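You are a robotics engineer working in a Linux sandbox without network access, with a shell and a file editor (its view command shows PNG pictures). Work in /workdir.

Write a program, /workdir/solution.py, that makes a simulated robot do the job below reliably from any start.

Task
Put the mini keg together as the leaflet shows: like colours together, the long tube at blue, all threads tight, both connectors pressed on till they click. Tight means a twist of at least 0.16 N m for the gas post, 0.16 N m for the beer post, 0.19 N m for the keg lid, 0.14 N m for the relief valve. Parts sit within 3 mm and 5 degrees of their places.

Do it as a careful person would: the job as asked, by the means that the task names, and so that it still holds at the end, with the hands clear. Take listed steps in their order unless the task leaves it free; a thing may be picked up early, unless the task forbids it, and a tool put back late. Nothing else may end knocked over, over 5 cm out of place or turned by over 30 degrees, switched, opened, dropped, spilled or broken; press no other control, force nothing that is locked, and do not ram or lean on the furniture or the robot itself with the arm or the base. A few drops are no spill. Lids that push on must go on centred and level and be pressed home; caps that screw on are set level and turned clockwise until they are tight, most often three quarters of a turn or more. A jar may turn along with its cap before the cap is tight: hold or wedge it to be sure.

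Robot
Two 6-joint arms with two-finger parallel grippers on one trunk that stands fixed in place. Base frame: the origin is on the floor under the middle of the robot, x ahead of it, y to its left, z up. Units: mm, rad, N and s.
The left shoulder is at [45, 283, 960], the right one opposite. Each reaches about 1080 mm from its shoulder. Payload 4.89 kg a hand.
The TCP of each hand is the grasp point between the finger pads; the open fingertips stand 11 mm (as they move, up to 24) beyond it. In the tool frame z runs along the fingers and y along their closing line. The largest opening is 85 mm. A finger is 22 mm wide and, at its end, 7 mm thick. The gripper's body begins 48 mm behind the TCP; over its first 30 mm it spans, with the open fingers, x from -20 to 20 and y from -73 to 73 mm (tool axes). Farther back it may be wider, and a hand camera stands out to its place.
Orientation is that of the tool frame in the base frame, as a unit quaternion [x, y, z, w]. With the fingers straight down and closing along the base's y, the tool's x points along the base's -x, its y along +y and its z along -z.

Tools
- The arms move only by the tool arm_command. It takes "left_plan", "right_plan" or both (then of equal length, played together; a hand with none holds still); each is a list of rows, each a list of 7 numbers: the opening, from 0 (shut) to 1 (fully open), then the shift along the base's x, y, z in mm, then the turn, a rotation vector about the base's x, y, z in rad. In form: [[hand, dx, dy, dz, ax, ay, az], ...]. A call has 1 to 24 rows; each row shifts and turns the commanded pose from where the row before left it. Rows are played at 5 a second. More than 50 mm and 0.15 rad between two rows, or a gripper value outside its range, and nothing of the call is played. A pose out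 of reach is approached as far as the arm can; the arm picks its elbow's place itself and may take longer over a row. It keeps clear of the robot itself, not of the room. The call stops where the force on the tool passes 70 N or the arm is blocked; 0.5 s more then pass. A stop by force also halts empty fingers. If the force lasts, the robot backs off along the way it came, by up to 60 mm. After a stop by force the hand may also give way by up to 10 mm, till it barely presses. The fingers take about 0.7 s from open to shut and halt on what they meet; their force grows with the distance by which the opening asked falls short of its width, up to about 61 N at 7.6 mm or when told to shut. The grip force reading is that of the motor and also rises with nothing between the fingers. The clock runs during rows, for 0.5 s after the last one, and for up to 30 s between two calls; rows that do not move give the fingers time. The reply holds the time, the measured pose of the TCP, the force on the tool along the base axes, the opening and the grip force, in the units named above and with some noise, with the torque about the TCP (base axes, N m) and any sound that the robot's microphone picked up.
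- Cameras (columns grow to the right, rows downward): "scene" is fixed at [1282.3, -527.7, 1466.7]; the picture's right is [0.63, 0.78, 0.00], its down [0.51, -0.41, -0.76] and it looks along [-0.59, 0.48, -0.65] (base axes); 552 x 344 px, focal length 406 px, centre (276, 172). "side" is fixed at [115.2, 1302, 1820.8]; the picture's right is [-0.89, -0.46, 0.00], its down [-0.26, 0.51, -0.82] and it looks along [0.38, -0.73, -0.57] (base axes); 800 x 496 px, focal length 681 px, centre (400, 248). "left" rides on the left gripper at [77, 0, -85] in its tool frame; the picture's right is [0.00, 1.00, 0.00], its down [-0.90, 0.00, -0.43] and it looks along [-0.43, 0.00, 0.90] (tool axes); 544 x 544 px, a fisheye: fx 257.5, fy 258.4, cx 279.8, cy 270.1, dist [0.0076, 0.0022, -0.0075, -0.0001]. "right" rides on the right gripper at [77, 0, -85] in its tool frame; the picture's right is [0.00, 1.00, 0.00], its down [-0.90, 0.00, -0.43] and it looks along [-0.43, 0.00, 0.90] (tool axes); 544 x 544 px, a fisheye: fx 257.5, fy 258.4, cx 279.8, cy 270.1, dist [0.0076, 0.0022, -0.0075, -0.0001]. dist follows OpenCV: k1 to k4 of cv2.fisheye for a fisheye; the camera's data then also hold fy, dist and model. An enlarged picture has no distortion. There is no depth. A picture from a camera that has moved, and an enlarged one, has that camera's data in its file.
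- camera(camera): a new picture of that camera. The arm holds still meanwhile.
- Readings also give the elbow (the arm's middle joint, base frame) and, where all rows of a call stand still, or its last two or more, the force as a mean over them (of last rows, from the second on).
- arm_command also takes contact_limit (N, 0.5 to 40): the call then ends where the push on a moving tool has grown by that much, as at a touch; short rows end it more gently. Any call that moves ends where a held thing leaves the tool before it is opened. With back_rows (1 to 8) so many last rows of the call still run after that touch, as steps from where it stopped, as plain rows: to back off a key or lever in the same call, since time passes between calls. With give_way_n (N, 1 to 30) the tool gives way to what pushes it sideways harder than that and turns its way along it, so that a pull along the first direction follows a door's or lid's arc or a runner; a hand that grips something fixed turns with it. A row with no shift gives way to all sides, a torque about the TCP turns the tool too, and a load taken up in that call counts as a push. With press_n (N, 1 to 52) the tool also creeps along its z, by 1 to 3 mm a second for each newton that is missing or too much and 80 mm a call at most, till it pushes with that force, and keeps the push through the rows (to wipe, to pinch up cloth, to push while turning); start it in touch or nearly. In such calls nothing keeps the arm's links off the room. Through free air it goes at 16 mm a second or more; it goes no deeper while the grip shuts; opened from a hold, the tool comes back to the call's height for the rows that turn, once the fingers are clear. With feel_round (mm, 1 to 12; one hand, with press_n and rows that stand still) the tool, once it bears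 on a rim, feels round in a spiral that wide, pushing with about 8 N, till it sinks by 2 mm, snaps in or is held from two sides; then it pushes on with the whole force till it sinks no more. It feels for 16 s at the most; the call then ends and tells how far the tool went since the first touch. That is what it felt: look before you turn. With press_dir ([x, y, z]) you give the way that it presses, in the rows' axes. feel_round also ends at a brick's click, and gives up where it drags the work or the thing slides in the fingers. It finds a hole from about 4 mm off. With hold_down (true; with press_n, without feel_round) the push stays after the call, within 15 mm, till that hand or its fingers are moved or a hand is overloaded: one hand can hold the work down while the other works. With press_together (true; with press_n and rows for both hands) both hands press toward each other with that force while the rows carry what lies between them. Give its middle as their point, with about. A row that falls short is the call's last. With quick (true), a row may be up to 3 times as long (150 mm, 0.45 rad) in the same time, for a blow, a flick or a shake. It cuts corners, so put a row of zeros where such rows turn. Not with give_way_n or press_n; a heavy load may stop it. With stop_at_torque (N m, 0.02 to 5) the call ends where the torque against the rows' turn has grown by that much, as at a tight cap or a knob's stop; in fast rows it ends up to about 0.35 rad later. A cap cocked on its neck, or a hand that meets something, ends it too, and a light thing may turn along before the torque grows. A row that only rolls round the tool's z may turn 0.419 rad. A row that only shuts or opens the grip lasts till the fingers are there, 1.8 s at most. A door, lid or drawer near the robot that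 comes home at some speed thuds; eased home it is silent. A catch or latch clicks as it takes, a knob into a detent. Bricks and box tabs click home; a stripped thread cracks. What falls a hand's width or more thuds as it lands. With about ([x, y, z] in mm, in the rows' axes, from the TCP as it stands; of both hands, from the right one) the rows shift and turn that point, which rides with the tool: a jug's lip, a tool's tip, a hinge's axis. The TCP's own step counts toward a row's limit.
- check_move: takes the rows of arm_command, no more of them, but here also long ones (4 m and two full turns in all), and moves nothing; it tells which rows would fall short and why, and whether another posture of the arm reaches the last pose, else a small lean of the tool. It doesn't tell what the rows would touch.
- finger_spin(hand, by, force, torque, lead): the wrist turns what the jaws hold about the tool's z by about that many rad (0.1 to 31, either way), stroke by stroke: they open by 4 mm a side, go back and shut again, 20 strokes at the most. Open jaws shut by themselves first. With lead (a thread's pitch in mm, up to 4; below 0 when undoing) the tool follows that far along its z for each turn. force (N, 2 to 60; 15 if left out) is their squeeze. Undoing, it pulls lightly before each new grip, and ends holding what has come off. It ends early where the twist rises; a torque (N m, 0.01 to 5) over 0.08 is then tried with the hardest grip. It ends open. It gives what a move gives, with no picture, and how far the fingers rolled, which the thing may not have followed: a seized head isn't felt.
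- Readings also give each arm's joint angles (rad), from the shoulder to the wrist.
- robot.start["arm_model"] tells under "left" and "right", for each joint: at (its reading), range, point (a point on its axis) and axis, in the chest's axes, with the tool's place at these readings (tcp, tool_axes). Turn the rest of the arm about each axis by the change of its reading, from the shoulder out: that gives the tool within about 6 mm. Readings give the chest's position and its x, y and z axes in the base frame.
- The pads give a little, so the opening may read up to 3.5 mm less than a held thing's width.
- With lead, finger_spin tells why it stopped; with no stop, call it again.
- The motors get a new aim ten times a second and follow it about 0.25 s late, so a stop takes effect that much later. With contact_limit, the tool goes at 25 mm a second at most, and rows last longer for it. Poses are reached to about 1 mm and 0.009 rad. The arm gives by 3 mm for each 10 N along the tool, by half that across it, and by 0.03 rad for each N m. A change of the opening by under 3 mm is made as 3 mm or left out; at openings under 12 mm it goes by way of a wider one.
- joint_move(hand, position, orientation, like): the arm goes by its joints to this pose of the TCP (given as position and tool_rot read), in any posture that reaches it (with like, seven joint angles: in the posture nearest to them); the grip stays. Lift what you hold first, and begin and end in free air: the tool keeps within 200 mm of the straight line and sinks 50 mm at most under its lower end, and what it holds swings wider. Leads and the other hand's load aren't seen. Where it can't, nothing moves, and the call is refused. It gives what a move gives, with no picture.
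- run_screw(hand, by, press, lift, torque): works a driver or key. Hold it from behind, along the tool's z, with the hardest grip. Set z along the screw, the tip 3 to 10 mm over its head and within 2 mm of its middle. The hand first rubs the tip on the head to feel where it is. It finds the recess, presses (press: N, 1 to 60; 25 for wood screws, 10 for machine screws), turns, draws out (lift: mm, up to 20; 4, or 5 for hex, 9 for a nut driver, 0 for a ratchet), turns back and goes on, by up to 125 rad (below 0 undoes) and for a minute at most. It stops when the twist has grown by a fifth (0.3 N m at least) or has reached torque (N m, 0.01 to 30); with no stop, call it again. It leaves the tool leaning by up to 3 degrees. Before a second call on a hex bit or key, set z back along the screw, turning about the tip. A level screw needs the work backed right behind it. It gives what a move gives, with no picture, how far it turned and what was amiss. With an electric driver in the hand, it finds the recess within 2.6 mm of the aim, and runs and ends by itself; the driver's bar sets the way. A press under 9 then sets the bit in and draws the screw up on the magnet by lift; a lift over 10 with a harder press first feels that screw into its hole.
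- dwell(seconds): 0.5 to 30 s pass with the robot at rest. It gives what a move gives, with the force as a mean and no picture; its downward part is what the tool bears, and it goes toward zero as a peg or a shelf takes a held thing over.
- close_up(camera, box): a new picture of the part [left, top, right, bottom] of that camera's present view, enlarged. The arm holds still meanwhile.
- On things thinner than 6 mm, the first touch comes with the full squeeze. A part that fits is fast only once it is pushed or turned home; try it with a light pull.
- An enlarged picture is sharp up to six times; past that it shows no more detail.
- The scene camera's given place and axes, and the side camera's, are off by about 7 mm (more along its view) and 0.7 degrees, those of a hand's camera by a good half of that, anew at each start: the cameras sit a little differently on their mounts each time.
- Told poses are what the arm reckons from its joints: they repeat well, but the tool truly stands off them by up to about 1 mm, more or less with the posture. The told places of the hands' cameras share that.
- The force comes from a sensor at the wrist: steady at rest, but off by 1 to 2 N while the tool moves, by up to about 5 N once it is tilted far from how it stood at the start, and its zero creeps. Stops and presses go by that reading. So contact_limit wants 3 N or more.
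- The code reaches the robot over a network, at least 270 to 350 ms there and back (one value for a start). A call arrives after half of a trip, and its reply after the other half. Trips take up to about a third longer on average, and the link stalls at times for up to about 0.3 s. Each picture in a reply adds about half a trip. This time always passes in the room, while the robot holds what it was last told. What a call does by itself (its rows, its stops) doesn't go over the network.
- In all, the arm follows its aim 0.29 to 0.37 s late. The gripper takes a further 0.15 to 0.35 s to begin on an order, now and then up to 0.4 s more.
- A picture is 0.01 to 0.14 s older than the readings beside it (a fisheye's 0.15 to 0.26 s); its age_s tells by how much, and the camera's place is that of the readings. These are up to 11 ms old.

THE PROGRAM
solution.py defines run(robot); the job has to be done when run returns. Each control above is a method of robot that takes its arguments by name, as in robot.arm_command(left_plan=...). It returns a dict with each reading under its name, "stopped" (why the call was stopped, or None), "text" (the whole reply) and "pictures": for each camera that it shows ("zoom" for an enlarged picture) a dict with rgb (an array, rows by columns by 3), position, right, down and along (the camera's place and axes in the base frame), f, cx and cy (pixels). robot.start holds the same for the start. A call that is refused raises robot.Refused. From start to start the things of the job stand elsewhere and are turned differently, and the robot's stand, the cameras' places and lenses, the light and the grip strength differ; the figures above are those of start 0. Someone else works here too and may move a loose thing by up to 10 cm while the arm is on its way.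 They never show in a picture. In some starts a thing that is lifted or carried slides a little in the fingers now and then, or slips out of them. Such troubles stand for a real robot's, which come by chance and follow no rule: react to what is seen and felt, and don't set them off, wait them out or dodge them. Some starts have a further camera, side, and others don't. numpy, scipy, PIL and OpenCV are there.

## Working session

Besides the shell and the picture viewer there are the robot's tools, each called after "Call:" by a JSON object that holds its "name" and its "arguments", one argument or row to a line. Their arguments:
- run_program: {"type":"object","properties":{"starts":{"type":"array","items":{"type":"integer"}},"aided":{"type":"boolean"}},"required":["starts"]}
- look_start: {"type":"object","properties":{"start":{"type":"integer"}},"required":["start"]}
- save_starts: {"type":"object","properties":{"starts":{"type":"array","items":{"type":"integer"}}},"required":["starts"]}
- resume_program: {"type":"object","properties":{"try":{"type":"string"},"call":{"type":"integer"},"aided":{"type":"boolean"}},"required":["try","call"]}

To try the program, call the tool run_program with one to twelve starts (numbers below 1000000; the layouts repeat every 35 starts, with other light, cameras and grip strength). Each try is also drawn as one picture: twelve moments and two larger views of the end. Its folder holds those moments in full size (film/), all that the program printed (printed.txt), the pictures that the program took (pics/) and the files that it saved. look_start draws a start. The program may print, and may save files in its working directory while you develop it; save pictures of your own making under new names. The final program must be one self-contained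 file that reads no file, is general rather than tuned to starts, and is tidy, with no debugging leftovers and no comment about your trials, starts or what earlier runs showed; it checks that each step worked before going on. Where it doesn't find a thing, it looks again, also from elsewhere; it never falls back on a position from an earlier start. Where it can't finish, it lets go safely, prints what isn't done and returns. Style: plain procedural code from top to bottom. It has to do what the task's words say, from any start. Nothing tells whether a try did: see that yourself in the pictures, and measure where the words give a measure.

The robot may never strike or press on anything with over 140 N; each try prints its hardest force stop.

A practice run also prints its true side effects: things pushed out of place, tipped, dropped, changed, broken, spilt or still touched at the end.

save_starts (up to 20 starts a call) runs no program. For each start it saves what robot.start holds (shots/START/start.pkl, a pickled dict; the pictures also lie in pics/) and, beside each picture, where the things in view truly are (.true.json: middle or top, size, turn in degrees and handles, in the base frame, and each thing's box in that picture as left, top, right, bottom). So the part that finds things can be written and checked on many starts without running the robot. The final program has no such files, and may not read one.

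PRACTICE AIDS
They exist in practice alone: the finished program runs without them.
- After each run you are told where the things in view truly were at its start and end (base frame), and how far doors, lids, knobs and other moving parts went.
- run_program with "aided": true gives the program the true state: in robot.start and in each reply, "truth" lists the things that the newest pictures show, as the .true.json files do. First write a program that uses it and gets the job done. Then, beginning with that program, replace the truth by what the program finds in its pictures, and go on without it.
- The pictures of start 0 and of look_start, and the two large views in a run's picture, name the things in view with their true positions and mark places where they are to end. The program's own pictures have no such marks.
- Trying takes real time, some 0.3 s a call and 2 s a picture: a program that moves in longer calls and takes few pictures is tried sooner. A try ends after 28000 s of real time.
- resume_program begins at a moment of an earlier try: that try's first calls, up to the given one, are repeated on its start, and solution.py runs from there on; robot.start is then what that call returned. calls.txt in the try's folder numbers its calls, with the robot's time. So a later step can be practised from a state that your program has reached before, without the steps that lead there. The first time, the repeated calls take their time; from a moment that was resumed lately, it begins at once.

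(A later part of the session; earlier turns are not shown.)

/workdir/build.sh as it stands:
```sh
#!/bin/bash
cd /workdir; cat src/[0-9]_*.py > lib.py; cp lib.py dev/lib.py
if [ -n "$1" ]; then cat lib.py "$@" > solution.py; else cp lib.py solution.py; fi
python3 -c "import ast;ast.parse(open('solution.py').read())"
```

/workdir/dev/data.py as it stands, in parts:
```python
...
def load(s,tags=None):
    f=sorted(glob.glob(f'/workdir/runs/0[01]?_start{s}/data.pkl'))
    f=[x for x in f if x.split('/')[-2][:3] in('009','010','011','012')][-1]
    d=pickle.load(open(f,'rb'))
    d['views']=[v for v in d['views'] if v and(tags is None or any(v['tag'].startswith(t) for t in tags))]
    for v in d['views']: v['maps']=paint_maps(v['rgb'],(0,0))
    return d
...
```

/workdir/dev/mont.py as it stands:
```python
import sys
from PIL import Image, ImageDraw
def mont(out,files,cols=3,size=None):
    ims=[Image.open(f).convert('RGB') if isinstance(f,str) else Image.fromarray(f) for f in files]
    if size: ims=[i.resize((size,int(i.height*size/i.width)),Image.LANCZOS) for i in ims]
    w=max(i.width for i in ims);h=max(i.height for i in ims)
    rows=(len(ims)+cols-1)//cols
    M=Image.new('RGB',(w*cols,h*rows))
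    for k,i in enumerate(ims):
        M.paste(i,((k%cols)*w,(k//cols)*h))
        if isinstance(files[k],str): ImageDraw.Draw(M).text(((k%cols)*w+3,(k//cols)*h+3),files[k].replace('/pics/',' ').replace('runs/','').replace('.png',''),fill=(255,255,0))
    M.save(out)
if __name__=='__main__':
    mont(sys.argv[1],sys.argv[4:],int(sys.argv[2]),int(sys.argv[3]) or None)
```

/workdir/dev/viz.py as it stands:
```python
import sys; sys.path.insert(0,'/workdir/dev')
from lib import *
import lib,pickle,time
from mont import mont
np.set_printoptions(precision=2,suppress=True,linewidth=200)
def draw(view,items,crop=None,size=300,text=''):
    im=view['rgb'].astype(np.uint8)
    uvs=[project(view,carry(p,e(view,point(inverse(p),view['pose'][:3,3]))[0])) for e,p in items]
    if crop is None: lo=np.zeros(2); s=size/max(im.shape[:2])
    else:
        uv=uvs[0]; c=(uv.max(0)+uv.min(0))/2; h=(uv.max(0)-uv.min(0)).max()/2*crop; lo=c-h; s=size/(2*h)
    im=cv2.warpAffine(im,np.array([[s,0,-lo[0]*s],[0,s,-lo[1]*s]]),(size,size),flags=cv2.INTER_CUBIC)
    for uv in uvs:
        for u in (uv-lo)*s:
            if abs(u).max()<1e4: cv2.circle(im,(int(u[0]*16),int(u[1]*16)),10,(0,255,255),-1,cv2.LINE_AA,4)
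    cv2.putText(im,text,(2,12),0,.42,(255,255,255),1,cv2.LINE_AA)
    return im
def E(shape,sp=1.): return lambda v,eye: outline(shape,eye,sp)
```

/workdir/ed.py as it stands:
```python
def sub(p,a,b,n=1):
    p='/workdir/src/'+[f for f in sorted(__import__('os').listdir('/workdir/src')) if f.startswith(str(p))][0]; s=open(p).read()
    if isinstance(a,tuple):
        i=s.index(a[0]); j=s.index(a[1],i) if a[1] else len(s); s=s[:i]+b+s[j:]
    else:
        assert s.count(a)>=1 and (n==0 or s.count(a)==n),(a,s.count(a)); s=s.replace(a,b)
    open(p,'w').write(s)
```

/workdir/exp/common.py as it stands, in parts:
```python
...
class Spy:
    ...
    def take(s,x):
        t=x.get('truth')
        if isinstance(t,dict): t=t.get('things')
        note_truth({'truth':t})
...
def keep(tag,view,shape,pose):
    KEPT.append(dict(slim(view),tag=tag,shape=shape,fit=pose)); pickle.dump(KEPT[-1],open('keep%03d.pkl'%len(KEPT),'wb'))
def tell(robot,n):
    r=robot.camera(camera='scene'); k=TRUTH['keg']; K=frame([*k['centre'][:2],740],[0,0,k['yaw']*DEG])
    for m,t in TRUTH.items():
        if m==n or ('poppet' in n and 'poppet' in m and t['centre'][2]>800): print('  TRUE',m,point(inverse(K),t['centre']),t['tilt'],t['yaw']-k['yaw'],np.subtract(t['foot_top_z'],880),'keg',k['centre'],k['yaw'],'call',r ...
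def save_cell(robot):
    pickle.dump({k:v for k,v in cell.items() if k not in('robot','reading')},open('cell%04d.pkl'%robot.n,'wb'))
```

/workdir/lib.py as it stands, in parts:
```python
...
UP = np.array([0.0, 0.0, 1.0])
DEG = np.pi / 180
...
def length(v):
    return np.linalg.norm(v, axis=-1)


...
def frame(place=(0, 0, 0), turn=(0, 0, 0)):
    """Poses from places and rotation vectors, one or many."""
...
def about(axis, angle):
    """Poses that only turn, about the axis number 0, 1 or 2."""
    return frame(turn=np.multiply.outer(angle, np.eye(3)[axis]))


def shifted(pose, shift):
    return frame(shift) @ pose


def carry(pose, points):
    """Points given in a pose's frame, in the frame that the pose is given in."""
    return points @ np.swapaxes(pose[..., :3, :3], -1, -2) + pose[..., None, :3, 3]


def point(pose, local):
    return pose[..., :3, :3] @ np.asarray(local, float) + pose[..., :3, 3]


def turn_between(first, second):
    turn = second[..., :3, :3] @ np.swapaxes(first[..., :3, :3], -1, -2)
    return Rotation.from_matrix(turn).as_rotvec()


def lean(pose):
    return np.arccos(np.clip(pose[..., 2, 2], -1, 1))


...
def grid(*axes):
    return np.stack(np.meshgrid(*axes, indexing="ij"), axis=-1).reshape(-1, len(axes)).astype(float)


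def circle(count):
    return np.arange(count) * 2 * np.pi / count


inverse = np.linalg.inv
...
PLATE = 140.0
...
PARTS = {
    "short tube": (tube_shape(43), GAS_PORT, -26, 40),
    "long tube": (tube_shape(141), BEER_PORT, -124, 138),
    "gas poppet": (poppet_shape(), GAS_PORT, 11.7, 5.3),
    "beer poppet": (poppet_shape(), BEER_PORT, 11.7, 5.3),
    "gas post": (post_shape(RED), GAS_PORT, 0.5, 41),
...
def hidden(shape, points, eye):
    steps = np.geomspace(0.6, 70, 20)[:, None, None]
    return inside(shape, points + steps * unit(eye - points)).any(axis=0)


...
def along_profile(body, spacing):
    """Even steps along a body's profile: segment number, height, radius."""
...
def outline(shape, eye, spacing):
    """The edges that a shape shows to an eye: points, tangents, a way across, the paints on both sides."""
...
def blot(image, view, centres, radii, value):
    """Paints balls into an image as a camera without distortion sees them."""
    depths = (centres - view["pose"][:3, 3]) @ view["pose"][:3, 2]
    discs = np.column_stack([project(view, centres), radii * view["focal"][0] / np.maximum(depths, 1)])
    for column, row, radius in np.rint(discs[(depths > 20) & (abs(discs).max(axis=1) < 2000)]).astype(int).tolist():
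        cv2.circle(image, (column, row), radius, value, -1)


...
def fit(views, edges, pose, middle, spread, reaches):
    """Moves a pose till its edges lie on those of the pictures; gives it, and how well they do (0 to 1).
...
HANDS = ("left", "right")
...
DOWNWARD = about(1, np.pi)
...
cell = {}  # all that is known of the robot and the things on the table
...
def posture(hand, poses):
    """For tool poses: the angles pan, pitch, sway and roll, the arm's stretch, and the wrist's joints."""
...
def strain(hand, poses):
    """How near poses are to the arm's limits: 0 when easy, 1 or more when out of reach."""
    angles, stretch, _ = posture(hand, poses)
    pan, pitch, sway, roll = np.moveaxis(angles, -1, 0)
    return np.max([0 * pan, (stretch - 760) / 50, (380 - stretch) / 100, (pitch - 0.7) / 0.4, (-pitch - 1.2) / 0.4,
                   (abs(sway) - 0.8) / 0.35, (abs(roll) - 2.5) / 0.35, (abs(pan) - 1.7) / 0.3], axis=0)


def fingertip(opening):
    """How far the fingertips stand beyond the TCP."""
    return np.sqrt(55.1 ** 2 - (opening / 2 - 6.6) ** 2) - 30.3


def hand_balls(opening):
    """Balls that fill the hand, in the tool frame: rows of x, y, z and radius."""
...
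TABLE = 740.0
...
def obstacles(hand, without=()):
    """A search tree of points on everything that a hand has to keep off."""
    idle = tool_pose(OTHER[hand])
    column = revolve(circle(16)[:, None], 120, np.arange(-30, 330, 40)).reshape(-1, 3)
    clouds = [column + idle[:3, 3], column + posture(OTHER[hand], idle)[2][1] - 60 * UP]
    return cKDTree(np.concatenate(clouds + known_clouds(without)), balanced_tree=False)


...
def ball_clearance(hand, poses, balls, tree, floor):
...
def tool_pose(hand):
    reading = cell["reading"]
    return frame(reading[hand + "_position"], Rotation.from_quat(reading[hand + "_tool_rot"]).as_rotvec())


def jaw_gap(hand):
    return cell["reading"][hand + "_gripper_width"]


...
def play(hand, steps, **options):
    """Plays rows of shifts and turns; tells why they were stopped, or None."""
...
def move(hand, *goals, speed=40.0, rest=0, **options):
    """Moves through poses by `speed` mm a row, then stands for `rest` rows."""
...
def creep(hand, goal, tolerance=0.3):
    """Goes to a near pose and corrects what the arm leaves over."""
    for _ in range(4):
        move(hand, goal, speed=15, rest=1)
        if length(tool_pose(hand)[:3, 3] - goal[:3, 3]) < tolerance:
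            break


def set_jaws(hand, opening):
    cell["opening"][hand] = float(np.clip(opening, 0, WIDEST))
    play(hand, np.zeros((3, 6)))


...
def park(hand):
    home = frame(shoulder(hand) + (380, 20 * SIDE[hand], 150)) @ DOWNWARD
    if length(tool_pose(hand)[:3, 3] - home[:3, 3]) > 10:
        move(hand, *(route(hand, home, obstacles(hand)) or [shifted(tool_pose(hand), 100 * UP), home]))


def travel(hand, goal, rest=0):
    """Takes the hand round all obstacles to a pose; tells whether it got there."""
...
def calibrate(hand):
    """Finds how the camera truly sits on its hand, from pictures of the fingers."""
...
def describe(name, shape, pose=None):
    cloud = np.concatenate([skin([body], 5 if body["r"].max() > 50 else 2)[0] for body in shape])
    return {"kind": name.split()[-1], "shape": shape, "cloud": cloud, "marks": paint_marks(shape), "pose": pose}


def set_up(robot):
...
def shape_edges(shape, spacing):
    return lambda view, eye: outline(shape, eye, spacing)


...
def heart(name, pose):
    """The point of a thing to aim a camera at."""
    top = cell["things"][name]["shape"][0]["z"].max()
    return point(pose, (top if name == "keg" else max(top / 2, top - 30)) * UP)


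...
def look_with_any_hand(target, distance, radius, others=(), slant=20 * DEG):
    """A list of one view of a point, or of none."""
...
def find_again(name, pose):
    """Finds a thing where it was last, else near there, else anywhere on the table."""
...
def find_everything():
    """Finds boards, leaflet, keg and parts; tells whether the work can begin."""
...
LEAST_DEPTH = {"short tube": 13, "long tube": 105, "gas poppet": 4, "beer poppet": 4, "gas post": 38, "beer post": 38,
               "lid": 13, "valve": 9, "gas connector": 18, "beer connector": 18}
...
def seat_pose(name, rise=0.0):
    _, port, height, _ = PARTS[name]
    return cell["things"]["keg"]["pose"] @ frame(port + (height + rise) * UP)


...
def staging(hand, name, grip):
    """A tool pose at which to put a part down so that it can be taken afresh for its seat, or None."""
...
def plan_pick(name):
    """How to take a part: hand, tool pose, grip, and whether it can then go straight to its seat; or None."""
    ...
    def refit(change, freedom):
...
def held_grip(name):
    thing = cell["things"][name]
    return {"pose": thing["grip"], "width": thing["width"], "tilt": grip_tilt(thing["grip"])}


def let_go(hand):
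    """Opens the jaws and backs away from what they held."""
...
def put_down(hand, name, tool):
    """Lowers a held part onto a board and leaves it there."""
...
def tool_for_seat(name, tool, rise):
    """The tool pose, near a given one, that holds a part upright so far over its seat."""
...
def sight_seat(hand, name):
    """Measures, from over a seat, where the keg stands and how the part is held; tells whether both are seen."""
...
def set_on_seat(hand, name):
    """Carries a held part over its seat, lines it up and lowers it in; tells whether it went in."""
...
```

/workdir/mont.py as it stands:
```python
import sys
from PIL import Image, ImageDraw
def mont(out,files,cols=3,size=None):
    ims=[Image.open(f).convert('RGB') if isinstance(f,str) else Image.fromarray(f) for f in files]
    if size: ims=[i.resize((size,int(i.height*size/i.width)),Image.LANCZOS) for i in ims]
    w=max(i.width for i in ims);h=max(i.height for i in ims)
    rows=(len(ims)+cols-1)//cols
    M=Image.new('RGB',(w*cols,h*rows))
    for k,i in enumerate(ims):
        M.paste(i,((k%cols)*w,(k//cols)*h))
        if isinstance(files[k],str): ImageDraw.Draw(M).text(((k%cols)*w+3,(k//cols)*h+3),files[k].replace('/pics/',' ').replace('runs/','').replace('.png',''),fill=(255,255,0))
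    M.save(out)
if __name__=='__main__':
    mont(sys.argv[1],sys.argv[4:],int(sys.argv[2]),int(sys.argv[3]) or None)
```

Call:
{"name": "run_program", "arguments": {
  "starts": [0,2],
  "aided": true
}}

```text
start 0: the program ran to its end; ended at 210 s after 91 calls; force stops 0; side effects: wj gas tube is still touched; picture: runs/011_start0/film.png
truly, at the start (base frame, mm): mini keg middle [779.0, 29.0, 817.0], turned 40.0 degrees; short dip tube middle [917.0, 303.0, 770.0], turned 114.0 degrees; poppet middle [632.0, 366.0, 745.0], turned -21.0 degrees; long dip tube middle [867.0, -308.0, 819.0], turned -91.0 degrees; poppet middle [821.0, -223.0, 754.0], turned 96.0 degrees; gas post middle [945.0, 352.0, 753.0], turned -22.0 degrees; gas connector middle [667.0, 299.0, 759.0], turned -128.0 degrees; beer post middle [650.0, -161.0, 753.0], turned 114.0 degrees; beer connector middle [666.0, -358.0, 756.0], turned -118.0 degrees; keg lid middle [779.0, 240.0, 764.0], turned -52.0 degrees; relief valve middle [957.0, -271.0, 753.0], turned -53.0 degrees; gas fitting board middle [793.0, 295.0, 753.0], turned -86.0 degrees; beer fitting board middle [778.0, -266.0, 762.0], turned -91.0 degrees
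truly, at the end (base frame, mm): mini keg middle [779.0, 29.0, 817.0], turned 40.0 degrees; short dip tube middle [917.0, 303.0, 821.0], turned 114.0 degrees; poppet middle [632.0, 366.0, 745.0], turned -21.0 degrees; long dip tube middle [867.0, -308.0, 819.0], turned -91.0 degrees; poppet middle [821.0, -223.0, 754.0], turned 96.0 degrees; gas post middle [945.0, 352.0, 753.0], turned -22.0 degrees; gas connector middle [667.0, 299.0, 759.0], turned -128.0 degrees; beer post middle [650.0, -161.0, 753.0], turned 114.0 degrees; beer connector middle [666.0, -358.0, 756.0], turned -118.0 degrees; keg lid middle [779.0, 240.0, 764.0], turned -52.0 degrees; relief valve middle [957.0, -271.0, 753.0], turned -53.0 degrees; gas fitting board middle [793.0, 295.0, 753.0], turned -86.0 degrees; mini keg leaflet middle [1109.0, 36.0, 873.0], turned -85.0 degrees; kitchen scale tare button middle [365.0, -664.0, 839.0], slid to -0.0 (shut 0.0, open 2.0); kitchen scale middle [420.0, -750.0, 829.0], turned 180.0 degrees; sponge middle [660.0, -690.0, 836.0], turned 0.0 degrees
truly, parts that move: kitchen scale tare button slides from 0 (shut) to 2 (open) mm: -0 at the start, -0 to -0 on the way, -0 at the end; pizza box lid turns from 90 (shut) to 0 (open) degrees: 0 at the start, 0 to 0 on the way, 0 at the end

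start 2: the program ran to its end; ended at 377 s after 174 calls; force stops 0; side effects: none; picture: runs/011_start2/film.png
truly, at the start (base frame, mm): mini keg middle [792.0, 50.0, 817.0], turned -171.0 degrees; short dip tube middle [801.0, 215.0, 745.0], turned 127.0 degrees; poppet middle [658.0, 330.0, 754.0], turned -8.0 degrees; long dip tube middle [878.0, -322.0, 819.0], turned -88.0 degrees; poppet middle [902.0, -349.0, 754.0], turned -78.0 degrees; gas post middle [845.0, 447.0, 753.0], turned 92.0 degrees; gas connector middle [705.0, 280.0, 760.0], turned 20.0 degrees; beer post middle [810.0, -281.0, 762.0], turned -30.0 degrees; beer connector middle [667.0, -204.0, 756.0], turned 55.0 degrees; keg lid middle [899.0, 288.0, 764.0], turned -133.0 degrees; relief valve middle [644.0, -330.0, 753.0], turned 113.0 degrees; beer fitting board middle [786.0, -285.0, 762.0], turned -88.0 degrees; gas fitting board middle [771.0, 331.0, 753.0], turned -92.0 degrees
truly, at the end (base frame, mm): mini keg middle [792.0, 50.0, 817.0], turned -171.0 degrees; short dip tube middle [832.0, 92.0, 875.0], turned -90.0 degrees; poppet middle [832.0, 92.0, 906.0], turned -28.0 degrees; long dip tube middle [661.0, 121.0, 745.0], turned -153.0 degrees; poppet middle [838.0, -344.0, 754.0], turned -108.0 degrees; gas post middle [845.0, 447.0, 753.0], turned 92.0 degrees; gas connector middle [705.0, 280.0, 760.0], turned 20.0 degrees; beer post middle [810.0, -281.0, 762.0], turned -30.0 degrees; beer connector middle [667.0, -204.0, 756.0], turned 55.0 degrees; keg lid middle [899.0, 288.0, 764.0], turned -133.0 degrees; relief valve middle [644.0, -330.0, 753.0], turned 113.0 degrees; beer fitting board middle [786.0, -285.0, 762.0], turned -88.0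 degrees; mini keg leaflet middle [1081.0, -91.0, 873.0], turned -93.0 degrees; sponge middle [660.0, -690.0, 836.0], turned 0.0 degrees
truly, parts that move: kitchen scale tare button slides from 0 (shut) to 2 (open) mm: -0 at the start, -0 to -0 on the way, -0 at the end; pizza box left side turns from 90 (shut) to 0 (open) degrees: 0 at the start, 0 to 0 on the way, 0 at the end
```

```bash
cd /workdir; cat runs/011_start0/log.txt runs/011_start2/log.txt | sed 's/np.float64//g' | cut -c1-220
```

```text
  inspect keg [(0.3), (0.09), (0.01)] 0.3 [778.54  27.55 879.63] 1.8
  inspect long tube [(0.2), (0.02), (0.02)] 0.3 [ 866.55 -307.85  859.23] -0.8
  inspect beer connector [(0.34), (0.1)] 0.42 [ 674.05 -357.5   757.98] -1.2
  inspect beer post [(0.38), (0.02)] 0.45 [ 648.77 -161.68  751.73] -2.0
  inspect valve [(0.28)] 0.41 [ 956.75 -271.    751.27] -1.7
  inspect beer poppet [(0.25)] 0.39 [ 820.22 -223.33  751.9 ] -1.9
  inspect gas connector [(0.2)] 0.2 [674.89 303.38 762.72] -1.2
  inspect gas post [(0.27)] 0.33 [945.29 349.75 752.73] -1.2
  inspect lid [(0.2)] 0.25 [778.94 238.92 763.73] -0.3
  inspect short tube [(0.25), (0.02), (0.01)] 0.34 [917.5  301.87 769.41] -1.1
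  inspect gas poppet [(0.23), (0.01), (0.01)] 0.34 [632.12 365.11 744.03] -0.7
True 79 183.0140986442566
short tube 79 183
  inspect short tube [(0.26), (0.02), (0.01)] 0.34 [917.2  302.11 769.76] -0.7
  plan left 29.999999999999996 7.7 2.0 True
  still there short tube 0.32 0.88 [ 0.16  0.72 -1.07]
  gripped short tube 7.6 [1.8, -0.8, 0.1] [-0.06 -0.04 -0.28]
  in hand short tube 0.21 0.3 [-5.76 -0.02 -3.44] [ 0.2  -8.23  0.11]
  setting inf 38.512429899186
set failed
  inspect keg [(0.33), (0.07), (0.01)] 0.36 [791.42  49.84 879.55] 1.9
  inspect long tube [(0.21), (0.05), (0.01)] 0.3 [ 877.88 -321.8   859.36] -0.6
  inspect beer connector [(0.31)] 0.35 [ 666.93 -193.79  754.54] -0.0
  inspect beer post [(0.34)] 0.45 [ 810.19 -280.07  760.74] -2.2
  inspect valve [(0.5)] 0.54 [ 643.82 -329.79  752.35] -0.7
  inspect beer poppet [(0.24)] 0.35 [ 902.33 -349.03  754.  ] 0.2
  inspect gas connector [(0.2)] 0.26 [695.4  279.75 762.55] -1.1
  inspect gas post [(0.37), (0.03)] 0.46 [844.61 446.8  751.67] -2.1
  inspect lid [(0.18)] 0.28 [898.44 287.94 763.83] -0.2
  inspect short tube [(0.29), (0.05), (0.04)] 0.42 [799.96 215.33 745.19] -0.7
  inspect gas poppet [(0.2), (0.01)] 0.37 [658.24 329.77 753.49] -0.3
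True 80 186.81160402297974
short tube 80 187
  inspect short tube [(0.29), (0.05), (0.02)] 0.4 [800.36 215.32 745.49] -0.3
  plan left 80.0 7.7 0.7 True
  still there short tube 0.42 0.72 [-0.21 -0.53 -0.23]
  gripped short tube 7.5 [1.0, 1.6, 1.1] [-0.03  0.02  0.12]
  in hand short tube 0.37 0.37 [ 0.09 -0.3   0.14] [ 0.05 -0.77  0.3 ]
  setting 3.5 80.87845829709633
  keg 0.31 [ 0.56 -0.07 -0.08]
  in hand short tube 0.42 0.42 [-0.09  0.03  0.37] [0.   0.27 0.01]
  lowered short tube None 25.5 [-0.18 -0.28 25.08] [-0.7, 2.4, 6.2]
  TRUE short tube [-46.08 -35.23 160.  ] 0 81.0 [-1. 42.] keg [792.0, 50.0, 817.0] -171.0 call 100
  TRUE short tube [-46.08 -35.23 135.  ] 0 81.0 [-26.  17.] keg [792.0, 50.0, 817.0] -171.0 call 105
long tube 105 255
  inspect long tube [(0.21), (0.02), (0.01)] 0.31 [ 878.   -321.78  859.35] -0.7
  plan right 29.999999999999996 7.7 1.0 True
  still there long tube 0.34 0.71 [-0.64 -0.31 -0.8 ]
  gripped long tube 7.5 [1.4, -0.5, -0.7] [-0.09 -0.05  0.36]
  in hand long tube 0.12 0.22 [-1.39  0.14  3.22] [-0.07 -0.76 -0.05]
  setting 0.8 30.732140815390004
  keg 0.39 [-0.79  0.13  0.04]
  in hand long tube 0.2 0.3 [ 3.34 -1.39 -1.22] [0.44 1.9  0.35]
  lowered long tube stopped in row 5 (right hand): the force on the tool changed by as much as was asked; the commanded pose now lies on the row's line, as far along as the tool got 27.0 [  0.56   0.27 137.75] [1.6, -0.3
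  TRUE long tube [ 44.17 -34.33 224.  ] 2 102.0 [ 14. 155.] keg [792.0, 50.0, 817.0] -171.0 call 131
  TRUE long tube [118.28 -90.62   5.  ] 89 18.0 [-145. -125.] keg [792.0, 50.0, 817.0] -171.0 call 136
gas poppet 136 325
  inspect gas poppet [(0.2), (0.07), (0.01)] 0.37 [658.33 329.69 753.66] -0.1
  plan left 45.0 9.4 3.0 True
  still there gas poppet 0.39 0.63 [ 0.06  0.09 -0.  ]
  gripped gas poppet 9.2 [1.9, 0.7, 1.5] [-0.33  0.17  0.06]
  in hand gas poppet 0.36 0.36 [ 0.41 -0.52  0.27] [0.62 1.49 0.62]
  setting 1.1 43.47666897338181
  keg 0.31 [ 0.37  0.05 -0.14]
  in hand gas poppet 0.37 0.37 [ 0.32 -0.18  0.04] [0.45 0.13 0.43]
  lowered gas poppet stopped in row 8 (left hand): the force on the tool changed by as much as was asked; the commanded pose now lies on the row's line, as far along as the tool got -1.7000000000000002 [ 0.72 -0.43  1.06
  TRUE poppet0 [  87.56 -297.36   63.  ] 90 161.0 [-82. -71.] keg [792.0, 50.0, 817.0] -171.0 call 162
  TRUE poppet2 [-46.08 -35.23 166.  ] 2 143.0 [11. 41.] keg [792.0, 50.0, 817.0] -171.0 call 162
  TRUE poppet0 [  87.56 -297.36   63.  ] 90 161.0 [-82. -71.] keg [792.0, 50.0, 817.0] -171.0 call 167
  TRUE poppet2 [-46.08 -35.23 166.  ] 0 143.0 [11. 41.] keg [792.0, 50.0, 817.0] -171.0 call 167
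beer poppet 167 391
  inspect beer poppet [(0.21), (0.06)] 0.34 [ 902.39 -348.55  753.15] -0.7
  plan right 90.0 9.4 0.7 False
  still there beer poppet 0.04 0.04 [ 1.54 -0.09  0.75]
take failed
```

```bash
cd /workdir; cat > kept.py <<'E'
import sys; sys.path.insert(0,'/workdir/dev')
from viz import *
import glob,os
# usage: kept.py size cols run:pattern[:from:to] ...
if os.path.exists('pics/m.png'): os.remove('pics/m.png')
ims=[]
for a in sys.argv[3:]:
    r,pat,*rng=a.split(':'); L=[]
    for f in sorted(glob.glob(f'runs/{r}/keep*.pkl')):
        v=pickle.load(open(f,'rb'))
        if any(p in v['tag'] for p in pat.split(',')): L.append((f,v))
    if rng: L=L[int(rng[0]):int(rng[1]) if len(rng)>1 else None]
    for f,v in L: ims.append(draw(v,[(E(v['shape'],2),v['fit'])],None,int(sys.argv[1]),f"{r[9:]} {f[-7:-4]} {v['tag']}"))
mont('pics/m.png',ims,int(sys.argv[2]))
E
python3 kept.py 390 4 011_start0:tube "011_start2:tube" "011_start2:poppet:1"
```

```text
(no output)
```

View /workdir/pics/m.png

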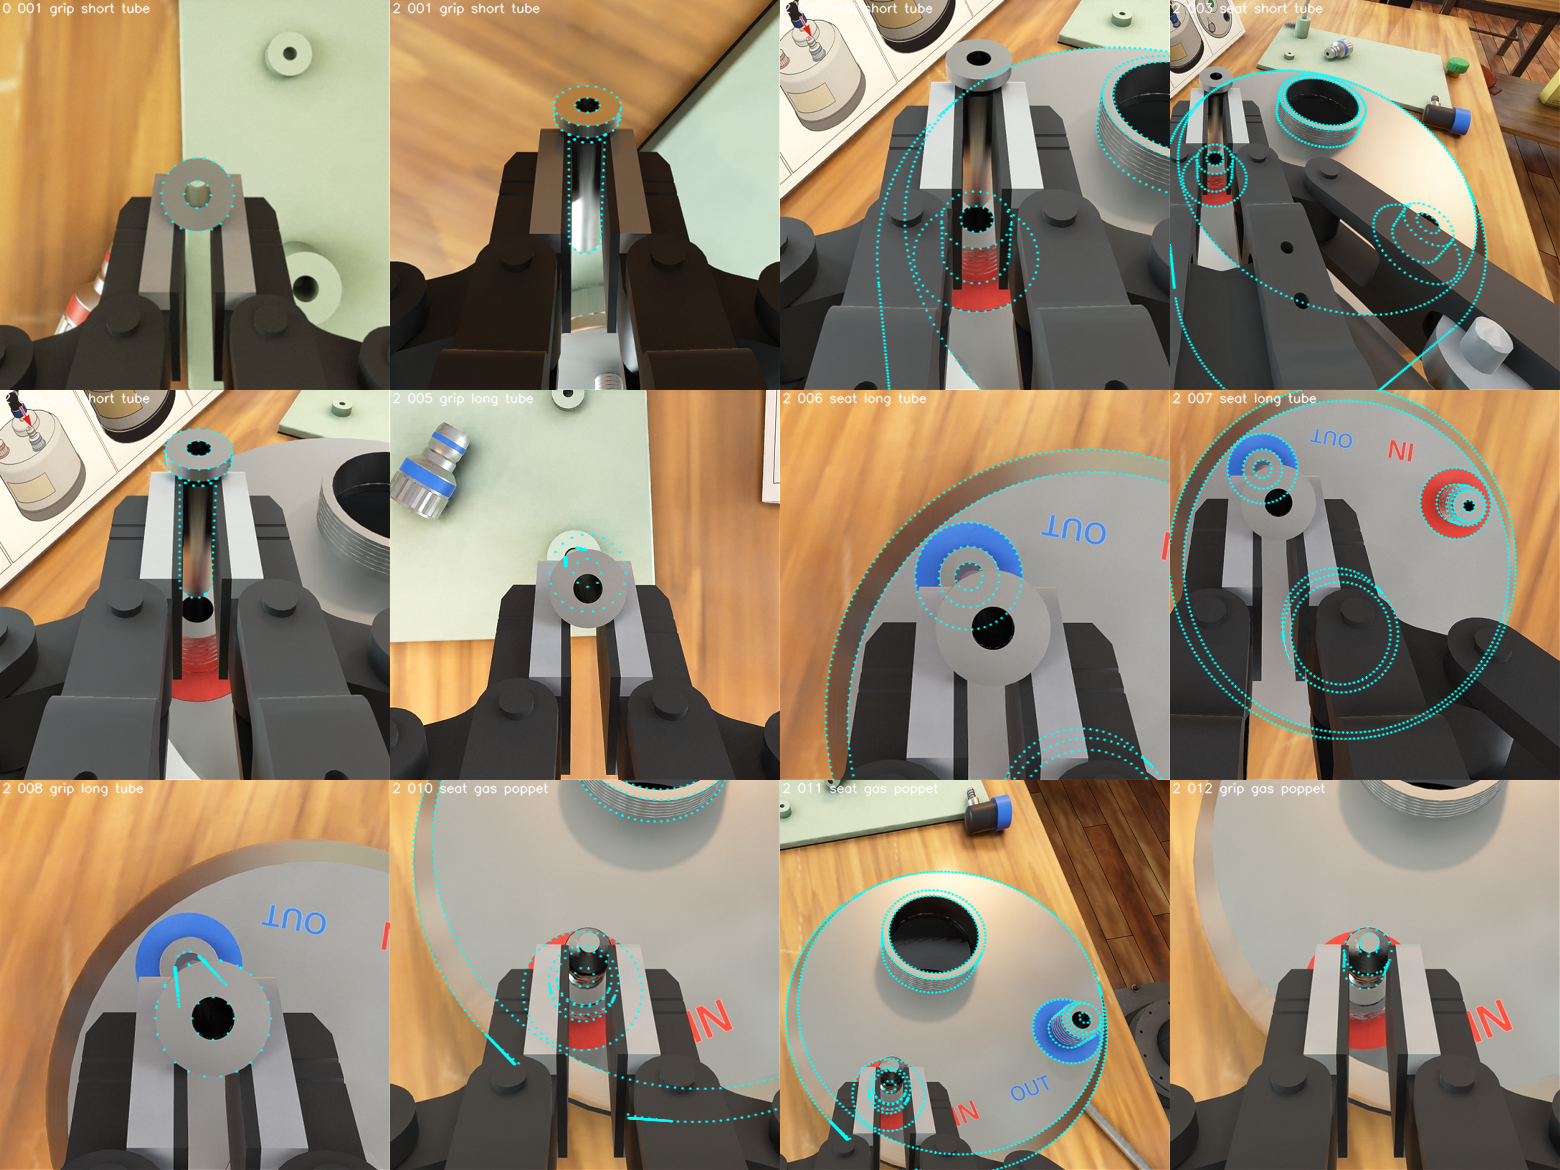

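```bash
cd /workdir; python3 - <<'E'
from ed import sub
sub(1,'''def along_profile(body, spacing):''','''def along_profile(body, spacing, most=1000):''')
sub(1,'''counts = np.round(body["lengths"] / spacing + 0.3).astype(int)''','''counts = np.minimum(np.round(body["lengths"] / spacing + 0.3), most).astype(int)''')
sub(1,'''        segment, z, r = along_profile(body, spacing)
        outward''','''        segment, z, r = along_profile(body, spacing, 20)
        outward''')
sub(5,'''    return price + 0.5 * abs(grip["tilt"]) + 2 * (grip["tilt"] < 0), shifted''','''    tip_hidden = cell["things"][name]["kind"] in ("tube", "poppet") and abs(grip["tilt"] - 33 * DEG) < 17 * DEG
    price += tip_hidden * (4 if name.endswith("tube") else 0.7)
    return price + 0.5 * abs(grip["tilt"]) + 2 * (grip["tilt"] < -5 * DEG), shifted''')
sub(6,'''    if match < 0.22:
        slips = grid((-4, 0, 4), [0], (-4, 0, 4), [0], (-0.2, 0, 0.2), [0])
        others = [refit(change, 2) for change in frame(pinch + slips[:, :3], slips[:, 3:]) @ frame(-pinch)]
        match, grip = max([(match + 0.04, grip)] + others, key=lambda found: found[0])
''','''    if match < 0.3:
        swings = np.arange(-2, 3) * 4 / max(length(thing["grip"][:3, 3] - pinch), 30)
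        slips = grid((-4, 0, 4), [0], (-4, 0, 4), [0], swings, [0])
        others = [refit(change, 1.5) for change in frame(pinch + slips[:, :3], slips[:, 3:]) @ frame(-pinch)]
        slipped = max(others, key=lambda found: found[0] - 0.004 * length(found[1][:3, 3] - grip[:3, 3]))
        if slipped[0] > 1.35 * match:
            match, grip = slipped
''')
sub(6,('''    move(hand, shifted(home, (depth + 7) * UP)''',''),'''    for attempt in range(3):
        move(hand, shifted(home, (depth + 7) * UP), speed=5, rest=2, **({} if attempt else {"contact_limit": 5}))
        if not all(sight_seat(hand, name)):
            return False
        home = tool_for_seat(name, home, 0)
        creep(hand, shifted(home, (depth + 2.5) * UP))
        if lower_in(hand, name, home, feel=attempt > 0):
            return True
    move(hand, shifted(home, (depth + 25) * UP), speed=5)
    return False


def lower_in(hand, name, home, feel):
    """Lowers a part as far as its seat and the fingers allow; tells whether that is far enough."""
    enough = PARTS[name][3] - LEAST_DEPTH[name]
    rises = np.arange(enough, -2.1, -0.5)
    balls = hand_balls(cell["things"][name]["width"])
    free = ball_clearance(hand, shifted(home, np.outer(rises, UP)), balls, obstacles(hand), False) > 2.2
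    lowest = rises[max(np.argmin(np.append(free, False)) - 1, 0)]
    entered = max(PARTS[name][3] - 8, lowest)
    for rise, speed in ((entered, 1.0), (min(lowest + 7, entered), 4.0), (lowest, 1.0)):
        if tool_pose(hand)[2, 3] - home[2, 3] - rise < 0.7:
            continue
        stopped = move(hand, shifted(home, rise * UP), speed=speed, contact_limit=4 if speed < 2 else 8)
        print("  lowered", name, bool(stopped), round(rise, 1), tool_pose(hand)[:3, 3] - home[:3, 3], cell["reading"][hand + "_wrist_force"])  # DEBUG
        if stopped and feel and tool_pose(hand)[2, 3] - home[2, 3] > enough + 1.5:
            play(hand, np.zeros((3, 6)), press_n=8, press_dir=[0, 0, -1], feel_round=3)
            print("  felt", cell["reading"]["text"][:300], tool_pose(hand)[:3, 3] - home[:3, 3])  # DEBUG
            home = shifted(home, (tool_pose(hand)[:3, 3] - home[:3, 3]) * (1, 1, 0))
            stopped = tool_pose(hand)[2, 3] - home[2, 3] > entered
        if stopped:
            break
    return tool_pose(hand)[2, 3] - home[2, 3] < enough + 1.5


def grip_from_above(name, yaws, width, height):
    """Shuts a hand, from straight above, on a part that stands on its seat; gives the hand, or None."""
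    tools = seat_pose(name, height + fingertip(width)) @ about(2, yaws) @ DOWNWARD
    hand = min(HANDS, key=lambda side: strain(side, tools).min() + 1e-4 * length(tools[0, :3, 3] - tool_pose(side)[:3, 3]))
    tool = tools[np.argmin(abs(posture(hand, tools)[0][:, 3]))]
    cell["opening"][hand] = width + 14
    if not travel(hand, shifted(tool, 55 * UP)):
        return None
    move(hand, shifted(tool, 3 * UP), speed=5, contact_limit=6)
    creep(hand, tool, 0.4)
    return hand


def mount(name, pose):
    """From now on a part counts as a piece of the keg."""
    keg = cell["things"]["keg"]
    bodies = [dict(body, pose=inverse(keg["pose"]) @ pose @ body["pose"]) for body in PARTS[name][0]]
    cell["things"]["keg"] = describe("keg", keg["shape"] + bodies, keg["pose"])
    cell["things"][name]["pose"] = None


def see_on_seat(name, pose):
    """Measures a part on the keg from two sides: its pose and how well it fits the pictures."""
    thing, keg = cell["things"][name], cell["things"]["keg"]
    target = seat_pose(name, max(thing["shape"][0]["z"].max() - 25, 12))[:3, 3]
    views = look_with_any_hand(target, 200, 55, slant=40 * DEG)
    views += look_with_any_hand(target, 200, 55, views, slant=30 * DEG)
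    bare = [dict(view, free=view["free"].copy()) for view in views]
    for view in bare:
        cloud = carry(pose, thing["cloud"])
        blot(view["free"], view, cloud[cloud[:, 2] > TABLE + PLATE], 2, 0)
    spread = np.array([3, 3, 1, 1e-4, 1e-4, 0.03])
    keg_pose, keg_match = fit(bare, shape_edges(keg["shape"], 1.2), keg["pose"], PARTS[name][1], spread, (4, 2, 1, 0.6))
    on_keg = inverse(keg["pose"]) @ pose

    def edges(_, eye):
        columns = outline(thing["shape"], eye, 0.8)
        seen = ~hidden(keg["shape"], carry(on_keg, columns[0]), point(on_keg, eye))
        return [column[seen] for column in columns]

    spread = np.array([1, 1, 4, 0.08, 0.08, 0.2])
    fits = [fit(views, edges, shifted(keg_pose @ on_keg, rise * UP), heart(name, np.eye(4)), spread, (3, 1.5, 0.7)) for rise in (-3, 0, 3)]
    pose, match = max(fits, key=lambda found: found[1])
    pose = keg["pose"] @ inverse(keg_pose) @ pose
    print("  on seat", name, round(keg_match, 2), keg_pose[:3, 3] - keg["pose"][:3, 3], round(match, 2), pose[:3, 3] - seat_pose(name)[:3, 3], round(lean(pose) / DEG, 1), turn_between(keg["pose"], pose)[2].round(2))  # DEBUG
    [keep("on " + name, view, thing["shape"], keg_pose @ inverse(keg["pose"]) @ pose) for view in views]  # DEBUG
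    return pose, match
''')
sub(5,'''"gas post": 38, "beer post": 38,
               "lid": 13, "valve": 9, "gas connector": 18, "beer connector": 18}''','''"gas post": 33, "beer post": 33,
               "lid": 7, "valve": 4, "gas connector": 10, "beer connector": 10}''')
E
cat > exp/e1.py <<'E'
def short(t): return ' | '.join(l for l in t.split('\n') if not l.startswith(('left_','right_','chest','time')))[:400]
def main(robot):
    set_up(robot); t0=time.time()
    for h in HANDS: park(h); calibrate(h)
    print(find_everything(),robot.n,time.time()-t0); save_cell(robot)
    for n in list(PARTS):
        for k in range(4):
            print(n,robot.n,round(time.time()-t0)); th=cell['things'][n]
            if not find_again(n,th['pose']): print('lost'); return
            plan=plan_pick(n)
            if plan is None: print('no plan'); return
            hand,tool,grip,direct=plan; print('  plan',hand,round(grip['tilt']/DEG),grip['width'],round(grip['price'],1),direct)
            if not take(hand,n,tool,grip):
                print('take failed')
                if cell['held']: return
                continue
            if direct: break
            put_down(hand,n,staging(hand,n,held_grip(n)))
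        if not set_on_seat(hand,n): print('set failed'); return
        let_go(hand); kind=th['kind']
        th['pose'],q=see_on_seat(n,seat_pose(n) if kind in('tube','poppet') else th['pose']); tell(robot,n); save_cell(robot)
        if kind in('post','lid','valve'):
            w,hh={'post':(27.4,6),'lid':(57.8,6),'valve':(25.2,14)}[kind]
            hand=grip_from_above(n,circle(12),w,hh)
            for k in range(3):
                r=cell['reading']=robot.finger_spin(hand=hand,by=7,force=20,torque=0.3,lead=1.5); print('  SPIN',short(r['text']),r['stopped'],r[hand+'_wrist_force'],r[hand+'_wrist_torque'],r[hand+'_position'],r[hand+'_joint angles'][-1],jaw_gap(hand),r['time_s']); tell(robot,n)
                if r['stopped']: break
            print([k for k in r if not k.startswith(('left','right'))])
            set_jaws(hand,w+14); move(hand,shifted(tool_pose(hand),60*UP),speed=10); see_on_seat(n,seat_pose(n))
        if kind=='connector':
            yaw=turn_between(seat_pose(n),th['pose'])[2]; rise=th['pose'][2,3]-seat_pose(n)[2,3]
            hand=grip_from_above(n,yaw+np.array([-.5,.5])*np.pi,25,17+rise); set_jaws(hand,15)
            t=tool_pose(hand); g=t.copy(); g[:3,:3]=about(2,-yaw)[:3,:3]@t[:3,:3]; move(hand,g)
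            for f in(15,30,48):
                play(hand,np.zeros((8,6)),press_n=f); r=cell['reading']; print('  PRESS',f,short(r['text']),r[hand+'_wrist_force'],tool_pose(hand)[:3,3]-t[:3,3],[k for k in r if not k.startswith(('left','right'))]); tell(robot,n)
            set_jaws(hand,40); move(hand,shifted(tool_pose(hand),60*UP),speed=10); see_on_seat(n,seat_pose(n))
        mount(n,seat_pose(n)); save_cell(robot)
    for h in HANDS: park(h)
E
./build.sh exp/common.py exp/e1.py; cat > lg.sh <<'E'
#!/bin/bash
# lg.sh run [grep -E pattern]
grep -E "${2:-.}" /workdir/runs/$1/log.txt | sed -E 's/np.float(64|32)//g; s/\(([-0-9.]+)\)/\1/g; s/ +/ /g; s/([0-9]\.[0-9]{2})[0-9]+/\1/g' | cut -c1-${3:-330}
E
chmod +x lg.sh
```

```text
(no output)
```

Call:
{"name": "run_program", "arguments": {
  "starts": [0,6,8],
  "aided": true
}}

```text
start 0: the program ran to its end; ended at 359 s after 153 calls; force stops 0; side effects: wj beer tube is still touched; picture: runs/012_start0/film.png
truly, at the start (base frame, mm): mini keg middle [779.0, 29.0, 817.0], turned 40.0 degrees; short dip tube middle [917.0, 303.0, 770.0], turned 114.0 degrees; poppet middle [632.0, 366.0, 745.0], turned -21.0 degrees; long dip tube middle [867.0, -308.0, 819.0], turned -91.0 degrees; poppet middle [821.0, -223.0, 754.0], turned 96.0 degrees; gas post middle [945.0, 352.0, 753.0], turned -22.0 degrees; gas connector middle [667.0, 299.0, 759.0], turned -128.0 degrees; beer post middle [650.0, -161.0, 753.0], turned 114.0 degrees; beer connector middle [666.0, -358.0, 756.0], turned -118.0 degrees; keg lid middle [779.0, 240.0, 764.0], turned -52.0 degrees; relief valve middle [957.0, -271.0, 753.0], turned -53.0 degrees; gas fitting board middle [793.0, 295.0, 753.0], turned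 -86.0 degrees; beer fitting board middle [778.0, -266.0, 762.0], turned -91.0 degrees
truly, at the end (base frame, mm): mini keg middle [779.0, 29.0, 817.0], turned 40.0 degrees; short dip tube middle [766.0, -28.0, 875.0], turned 71.0 degrees; poppet middle [632.0, 366.0, 745.0], turned -21.0 degrees; long dip tube middle [836.0, 29.0, 987.0], turned 138.0 degrees; poppet middle [821.0, -223.0, 754.0], turned 96.0 degrees; gas post middle [945.0, 352.0, 753.0], turned -22.0 degrees; gas connector middle [667.0, 299.0, 759.0], turned -128.0 degrees; beer post middle [650.0, -161.0, 753.0], turned 114.0 degrees; beer connector middle [666.0, -358.0, 756.0], turned -118.0 degrees; keg lid middle [779.0, 240.0, 764.0], turned -52.0 degrees; relief valve middle [957.0, -271.0, 753.0], turned -53.0 degrees; mini keg leaflet middle [1109.0, 36.0, 873.0], turned -85.0 degrees; gas fitting board middle [793.0, 295.0, 753.0], turned -86.0 degrees; beer fitting board middle [778.0, -266.0, 762.0], turned -91.0 degrees
truly, parts that move: kitchen scale tare button slides from 0 (shut) to 2 (open) mm: -0 at the start, -0 to -0 on the way, -0 at the end; pizza box lid turns from 90 (shut) to 0 (open) degrees: 0 at the start, 0 to 0 on the way, 0 at the end

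start 6: the program ran to its end; ended at 357 s after 157 calls; force stops 1, the hardest at 91 N; side effects: wj beer tube is still touched; picture: runs/012_start6/film.png
truly, at the start (base frame, mm): mini keg middle [812.0, -16.0, 817.0], turned -1.0 degrees; short dip tube middle [825.0, 248.0, 761.0], turned 17.0 degrees; poppet middle [638.0, 377.0, 755.0], turned -22.0 degrees; long dip tube middle [869.0, -322.0, 819.0], turned -82.0 degrees; poppet middle [706.0, -177.0, 755.0], turned -30.0 degrees; gas post middle [761.0, 332.0, 763.0], turned -13.0 degrees; gas connector middle [699.0, 332.0, 760.0], turned -89.0 degrees; beer post middle [829.0, -344.0, 763.0], turned 45.0 degrees; beer connector middle [727.0, -350.0, 760.0], turned -164.0 degrees; keg lid middle [840.0, 305.0, 764.0], turned 110.0 degrees; relief valve middle [672.0, -271.0, 762.0], turned 173.0 degrees; gas fitting board middle [816.0, 369.0, 753.0], turned -74.0 degrees; beer fitting board middle [774.0, -295.0, 762.0], turned -82.0 degrees
truly, at the end (base frame, mm): mini keg middle [812.0, -16.0, 817.0], turned -1.0 degrees; short dip tube middle [765.0, -52.0, 875.0], turned -3.0 degrees; poppet middle [638.0, 377.0, 755.0], turned -22.0 degrees; long dip tube middle [858.0, -51.0, 986.0], turned -48.0 degrees; poppet middle [706.0, -177.0, 755.0], turned -30.0 degrees; gas post middle [761.0, 332.0, 763.0], turned -13.0 degrees; gas connector middle [699.0, 332.0, 760.0], turned -89.0 degrees; beer post middle [826.0, -340.0, 762.0], turned 125.0 degrees; beer connector middle [727.0, -350.0, 760.0], turned -164.0 degrees; keg lid middle [840.0, 305.0, 764.0], turned 110.0 degrees; relief valve middle [672.0, -271.0, 762.0], turned 173.0 degrees; mini keg leaflet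 middle [1075.0, -102.0, 873.0], turned -83.0 degrees; beer fitting board middle [774.0, -295.0, 762.0], turned -82.0 degrees
truly, parts that move: kitchen scale tare button slides from 0 (shut) to 2 (open) mm: -0 at the start, -0 to -0 on the way, -0 at the end

start 8: the program ran to its end; ended at 778 s after 321 calls; force stops 0; side effects: wj beer post is still touched; picture: runs/012_start8/film.png
truly, at the start (base frame, mm): mini keg middle [803.0, 40.0, 817.0], turned 59.0 degrees; short dip tube middle [893.0, 247.0, 770.0], turned -130.0 degrees; poppet middle [734.0, 325.0, 754.0], turned 77.0 degrees; long dip tube middle [909.0, -375.0, 819.0], turned -96.0 degrees; poppet middle [789.0, -244.0, 754.0], turned 84.0 degrees; gas post middle [917.0, 297.0, 762.0], turned -133.0 degrees; gas connector middle [676.0, 370.0, 756.0], turned -162.0 degrees; beer post middle [954.0, -252.0, 756.0], turned 50.0 degrees; beer connector middle [729.0, -252.0, 759.0], turned 56.0 degrees; keg lid middle [830.0, 266.0, 764.0], turned -26.0 degrees; relief valve middle [732.0, -345.0, 762.0], turned -83.0 degrees; gas fitting board middle [821.0, 322.0, 753.0], turned -93.0 degrees
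truly, at the end (base frame, mm): mini keg middle [820.0, 38.0, 817.0], turned 44.0 degrees; short dip tube middle [813.0, -20.0, 875.0], turned -127.0 degrees; poppet middle [813.0, -19.0, 906.0], turned 86.0 degrees; long dip tube middle [878.0, 44.0, 826.0], turned -87.0 degrees; poppet middle [662.0, 237.0, 745.0], turned 172.0 degrees; gas post middle [812.0, -20.0, 903.0], turned 43.0 degrees; gas connector middle [676.0, 370.0, 756.0], turned -162.0 degrees; beer post middle [860.0, 59.0, 949.0], turned 112.0 degrees; beer connector middle [729.0, -252.0, 759.0], turned 56.0 degrees; keg lid middle [830.0, 266.0, 764.0], turned -26.0 degrees; relief valve middle [732.0, -345.0, 762.0], turned -83.0 degrees; mini keg leaflet middle [1114.0, 55.0, 873.0], turned -82.0 degrees; gas fitting board middle [821.0, 322.0, 753.0], turned -93.0 degrees
truly, parts that move: kitchen scale tare button slides from 0 (shut) to 2 (open) mm: -0 at the start, -0 to -0 on the way, -0 at the end; pizza box left side turns from 90 (shut) to 0 (open) degrees: 0 at the start, 0 to 0 on the way, 0 at the end
```

```bash
cd /workdir; for s in 0 6 8; do echo == $s; ./lg.sh 012_start$s | wc -l; ./lg.sh 012_start$s | tail -n 12; done
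```

```text
== 0
61
 in hand long tube 0.51 0.51 [ 0.82 -0.96 0.33] [0.19 0.2 0.29]
 lowered long tube True 130 [ -0.3 0.04 136.39] [0.2, -0.9, -2.7]
 felt time_s: 356.1
left_position: [440.9, 439.4, 1109.7]
left_tool_rot: [0.00, 1.0, 0.0, 0.00]
left_wrist_force: [0.4, 0.5, 0.7]
left_mean force: [0.47, 0.48, 0.77]
left_wrist_torque: [-0.06, 0.06, 0.0]
left_gripper_width: 19.2
left_gripper_force: 0.0
left_joint angles: [-0.41, -0.32, 0.0, 1.92, 1.6 [ -3. -0.06 135.29]
set failed
== 6
60
 in hand long tube 0.38 0.38 [0.79 0.01 1.57] [0.04 0.66 0.07]
 lowered long tube True 130 [ -0.5 -0.2 137.26] [4.1, -2.3, -4.2]
 felt time_s: 354.5
left_position: [438.7, 440.7, 1110.3]
left_tool_rot: [0.00, 1.0, -0.00, 0.00]
left_wrist_force: [0.1, -0.2, 0.4]
left_mean force: [-0.07, -0.15, 0.24]
left_wrist_torque: [0.01, 0.01, 0.02]
left_gripper_width: 19.3
left_gripper_force: 0.1
left_joint angles: [-0.41, -0.33, 0.0, 1.92 [ -3.6 -2.1 136.46]
set failed
== 8
122
['stopped', 'text', 'time_s', 'chest position', 'chest axes', 'heard', 'fingers rolled', 'strokes', 'truth', 'pictures']
 on seat gas post 0.09 [-0.72 1.2 0.65] 0.39 [0.04 0.08 1.3 ] 0.1 -0.0
beer post 301 951
 inspect beer post [0.36, 0.01] 0.45 [ 954.1 -252.24 755.58] -0.6
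 plan right 70 17 1.6 True
 still there beer post 0.43 0.74 [-0.06 0.03 -0.14]
 gripped beer post 16.9 [0.6, -0.4, -1.0] [ 0.09 -0.22 0.32]
 in hand beer post 0.46 0.46 [0.29 0.55 0.13] [-0.1 0.19 -0.28]
 setting 2.1 69.99
 keg 0.08 [-2.58 0.37 -0.02]
 in hand beer post 0.46 0.46 [ 0.19 -0.39 0.41] [0.02 0.2 0.04]
set failed
```

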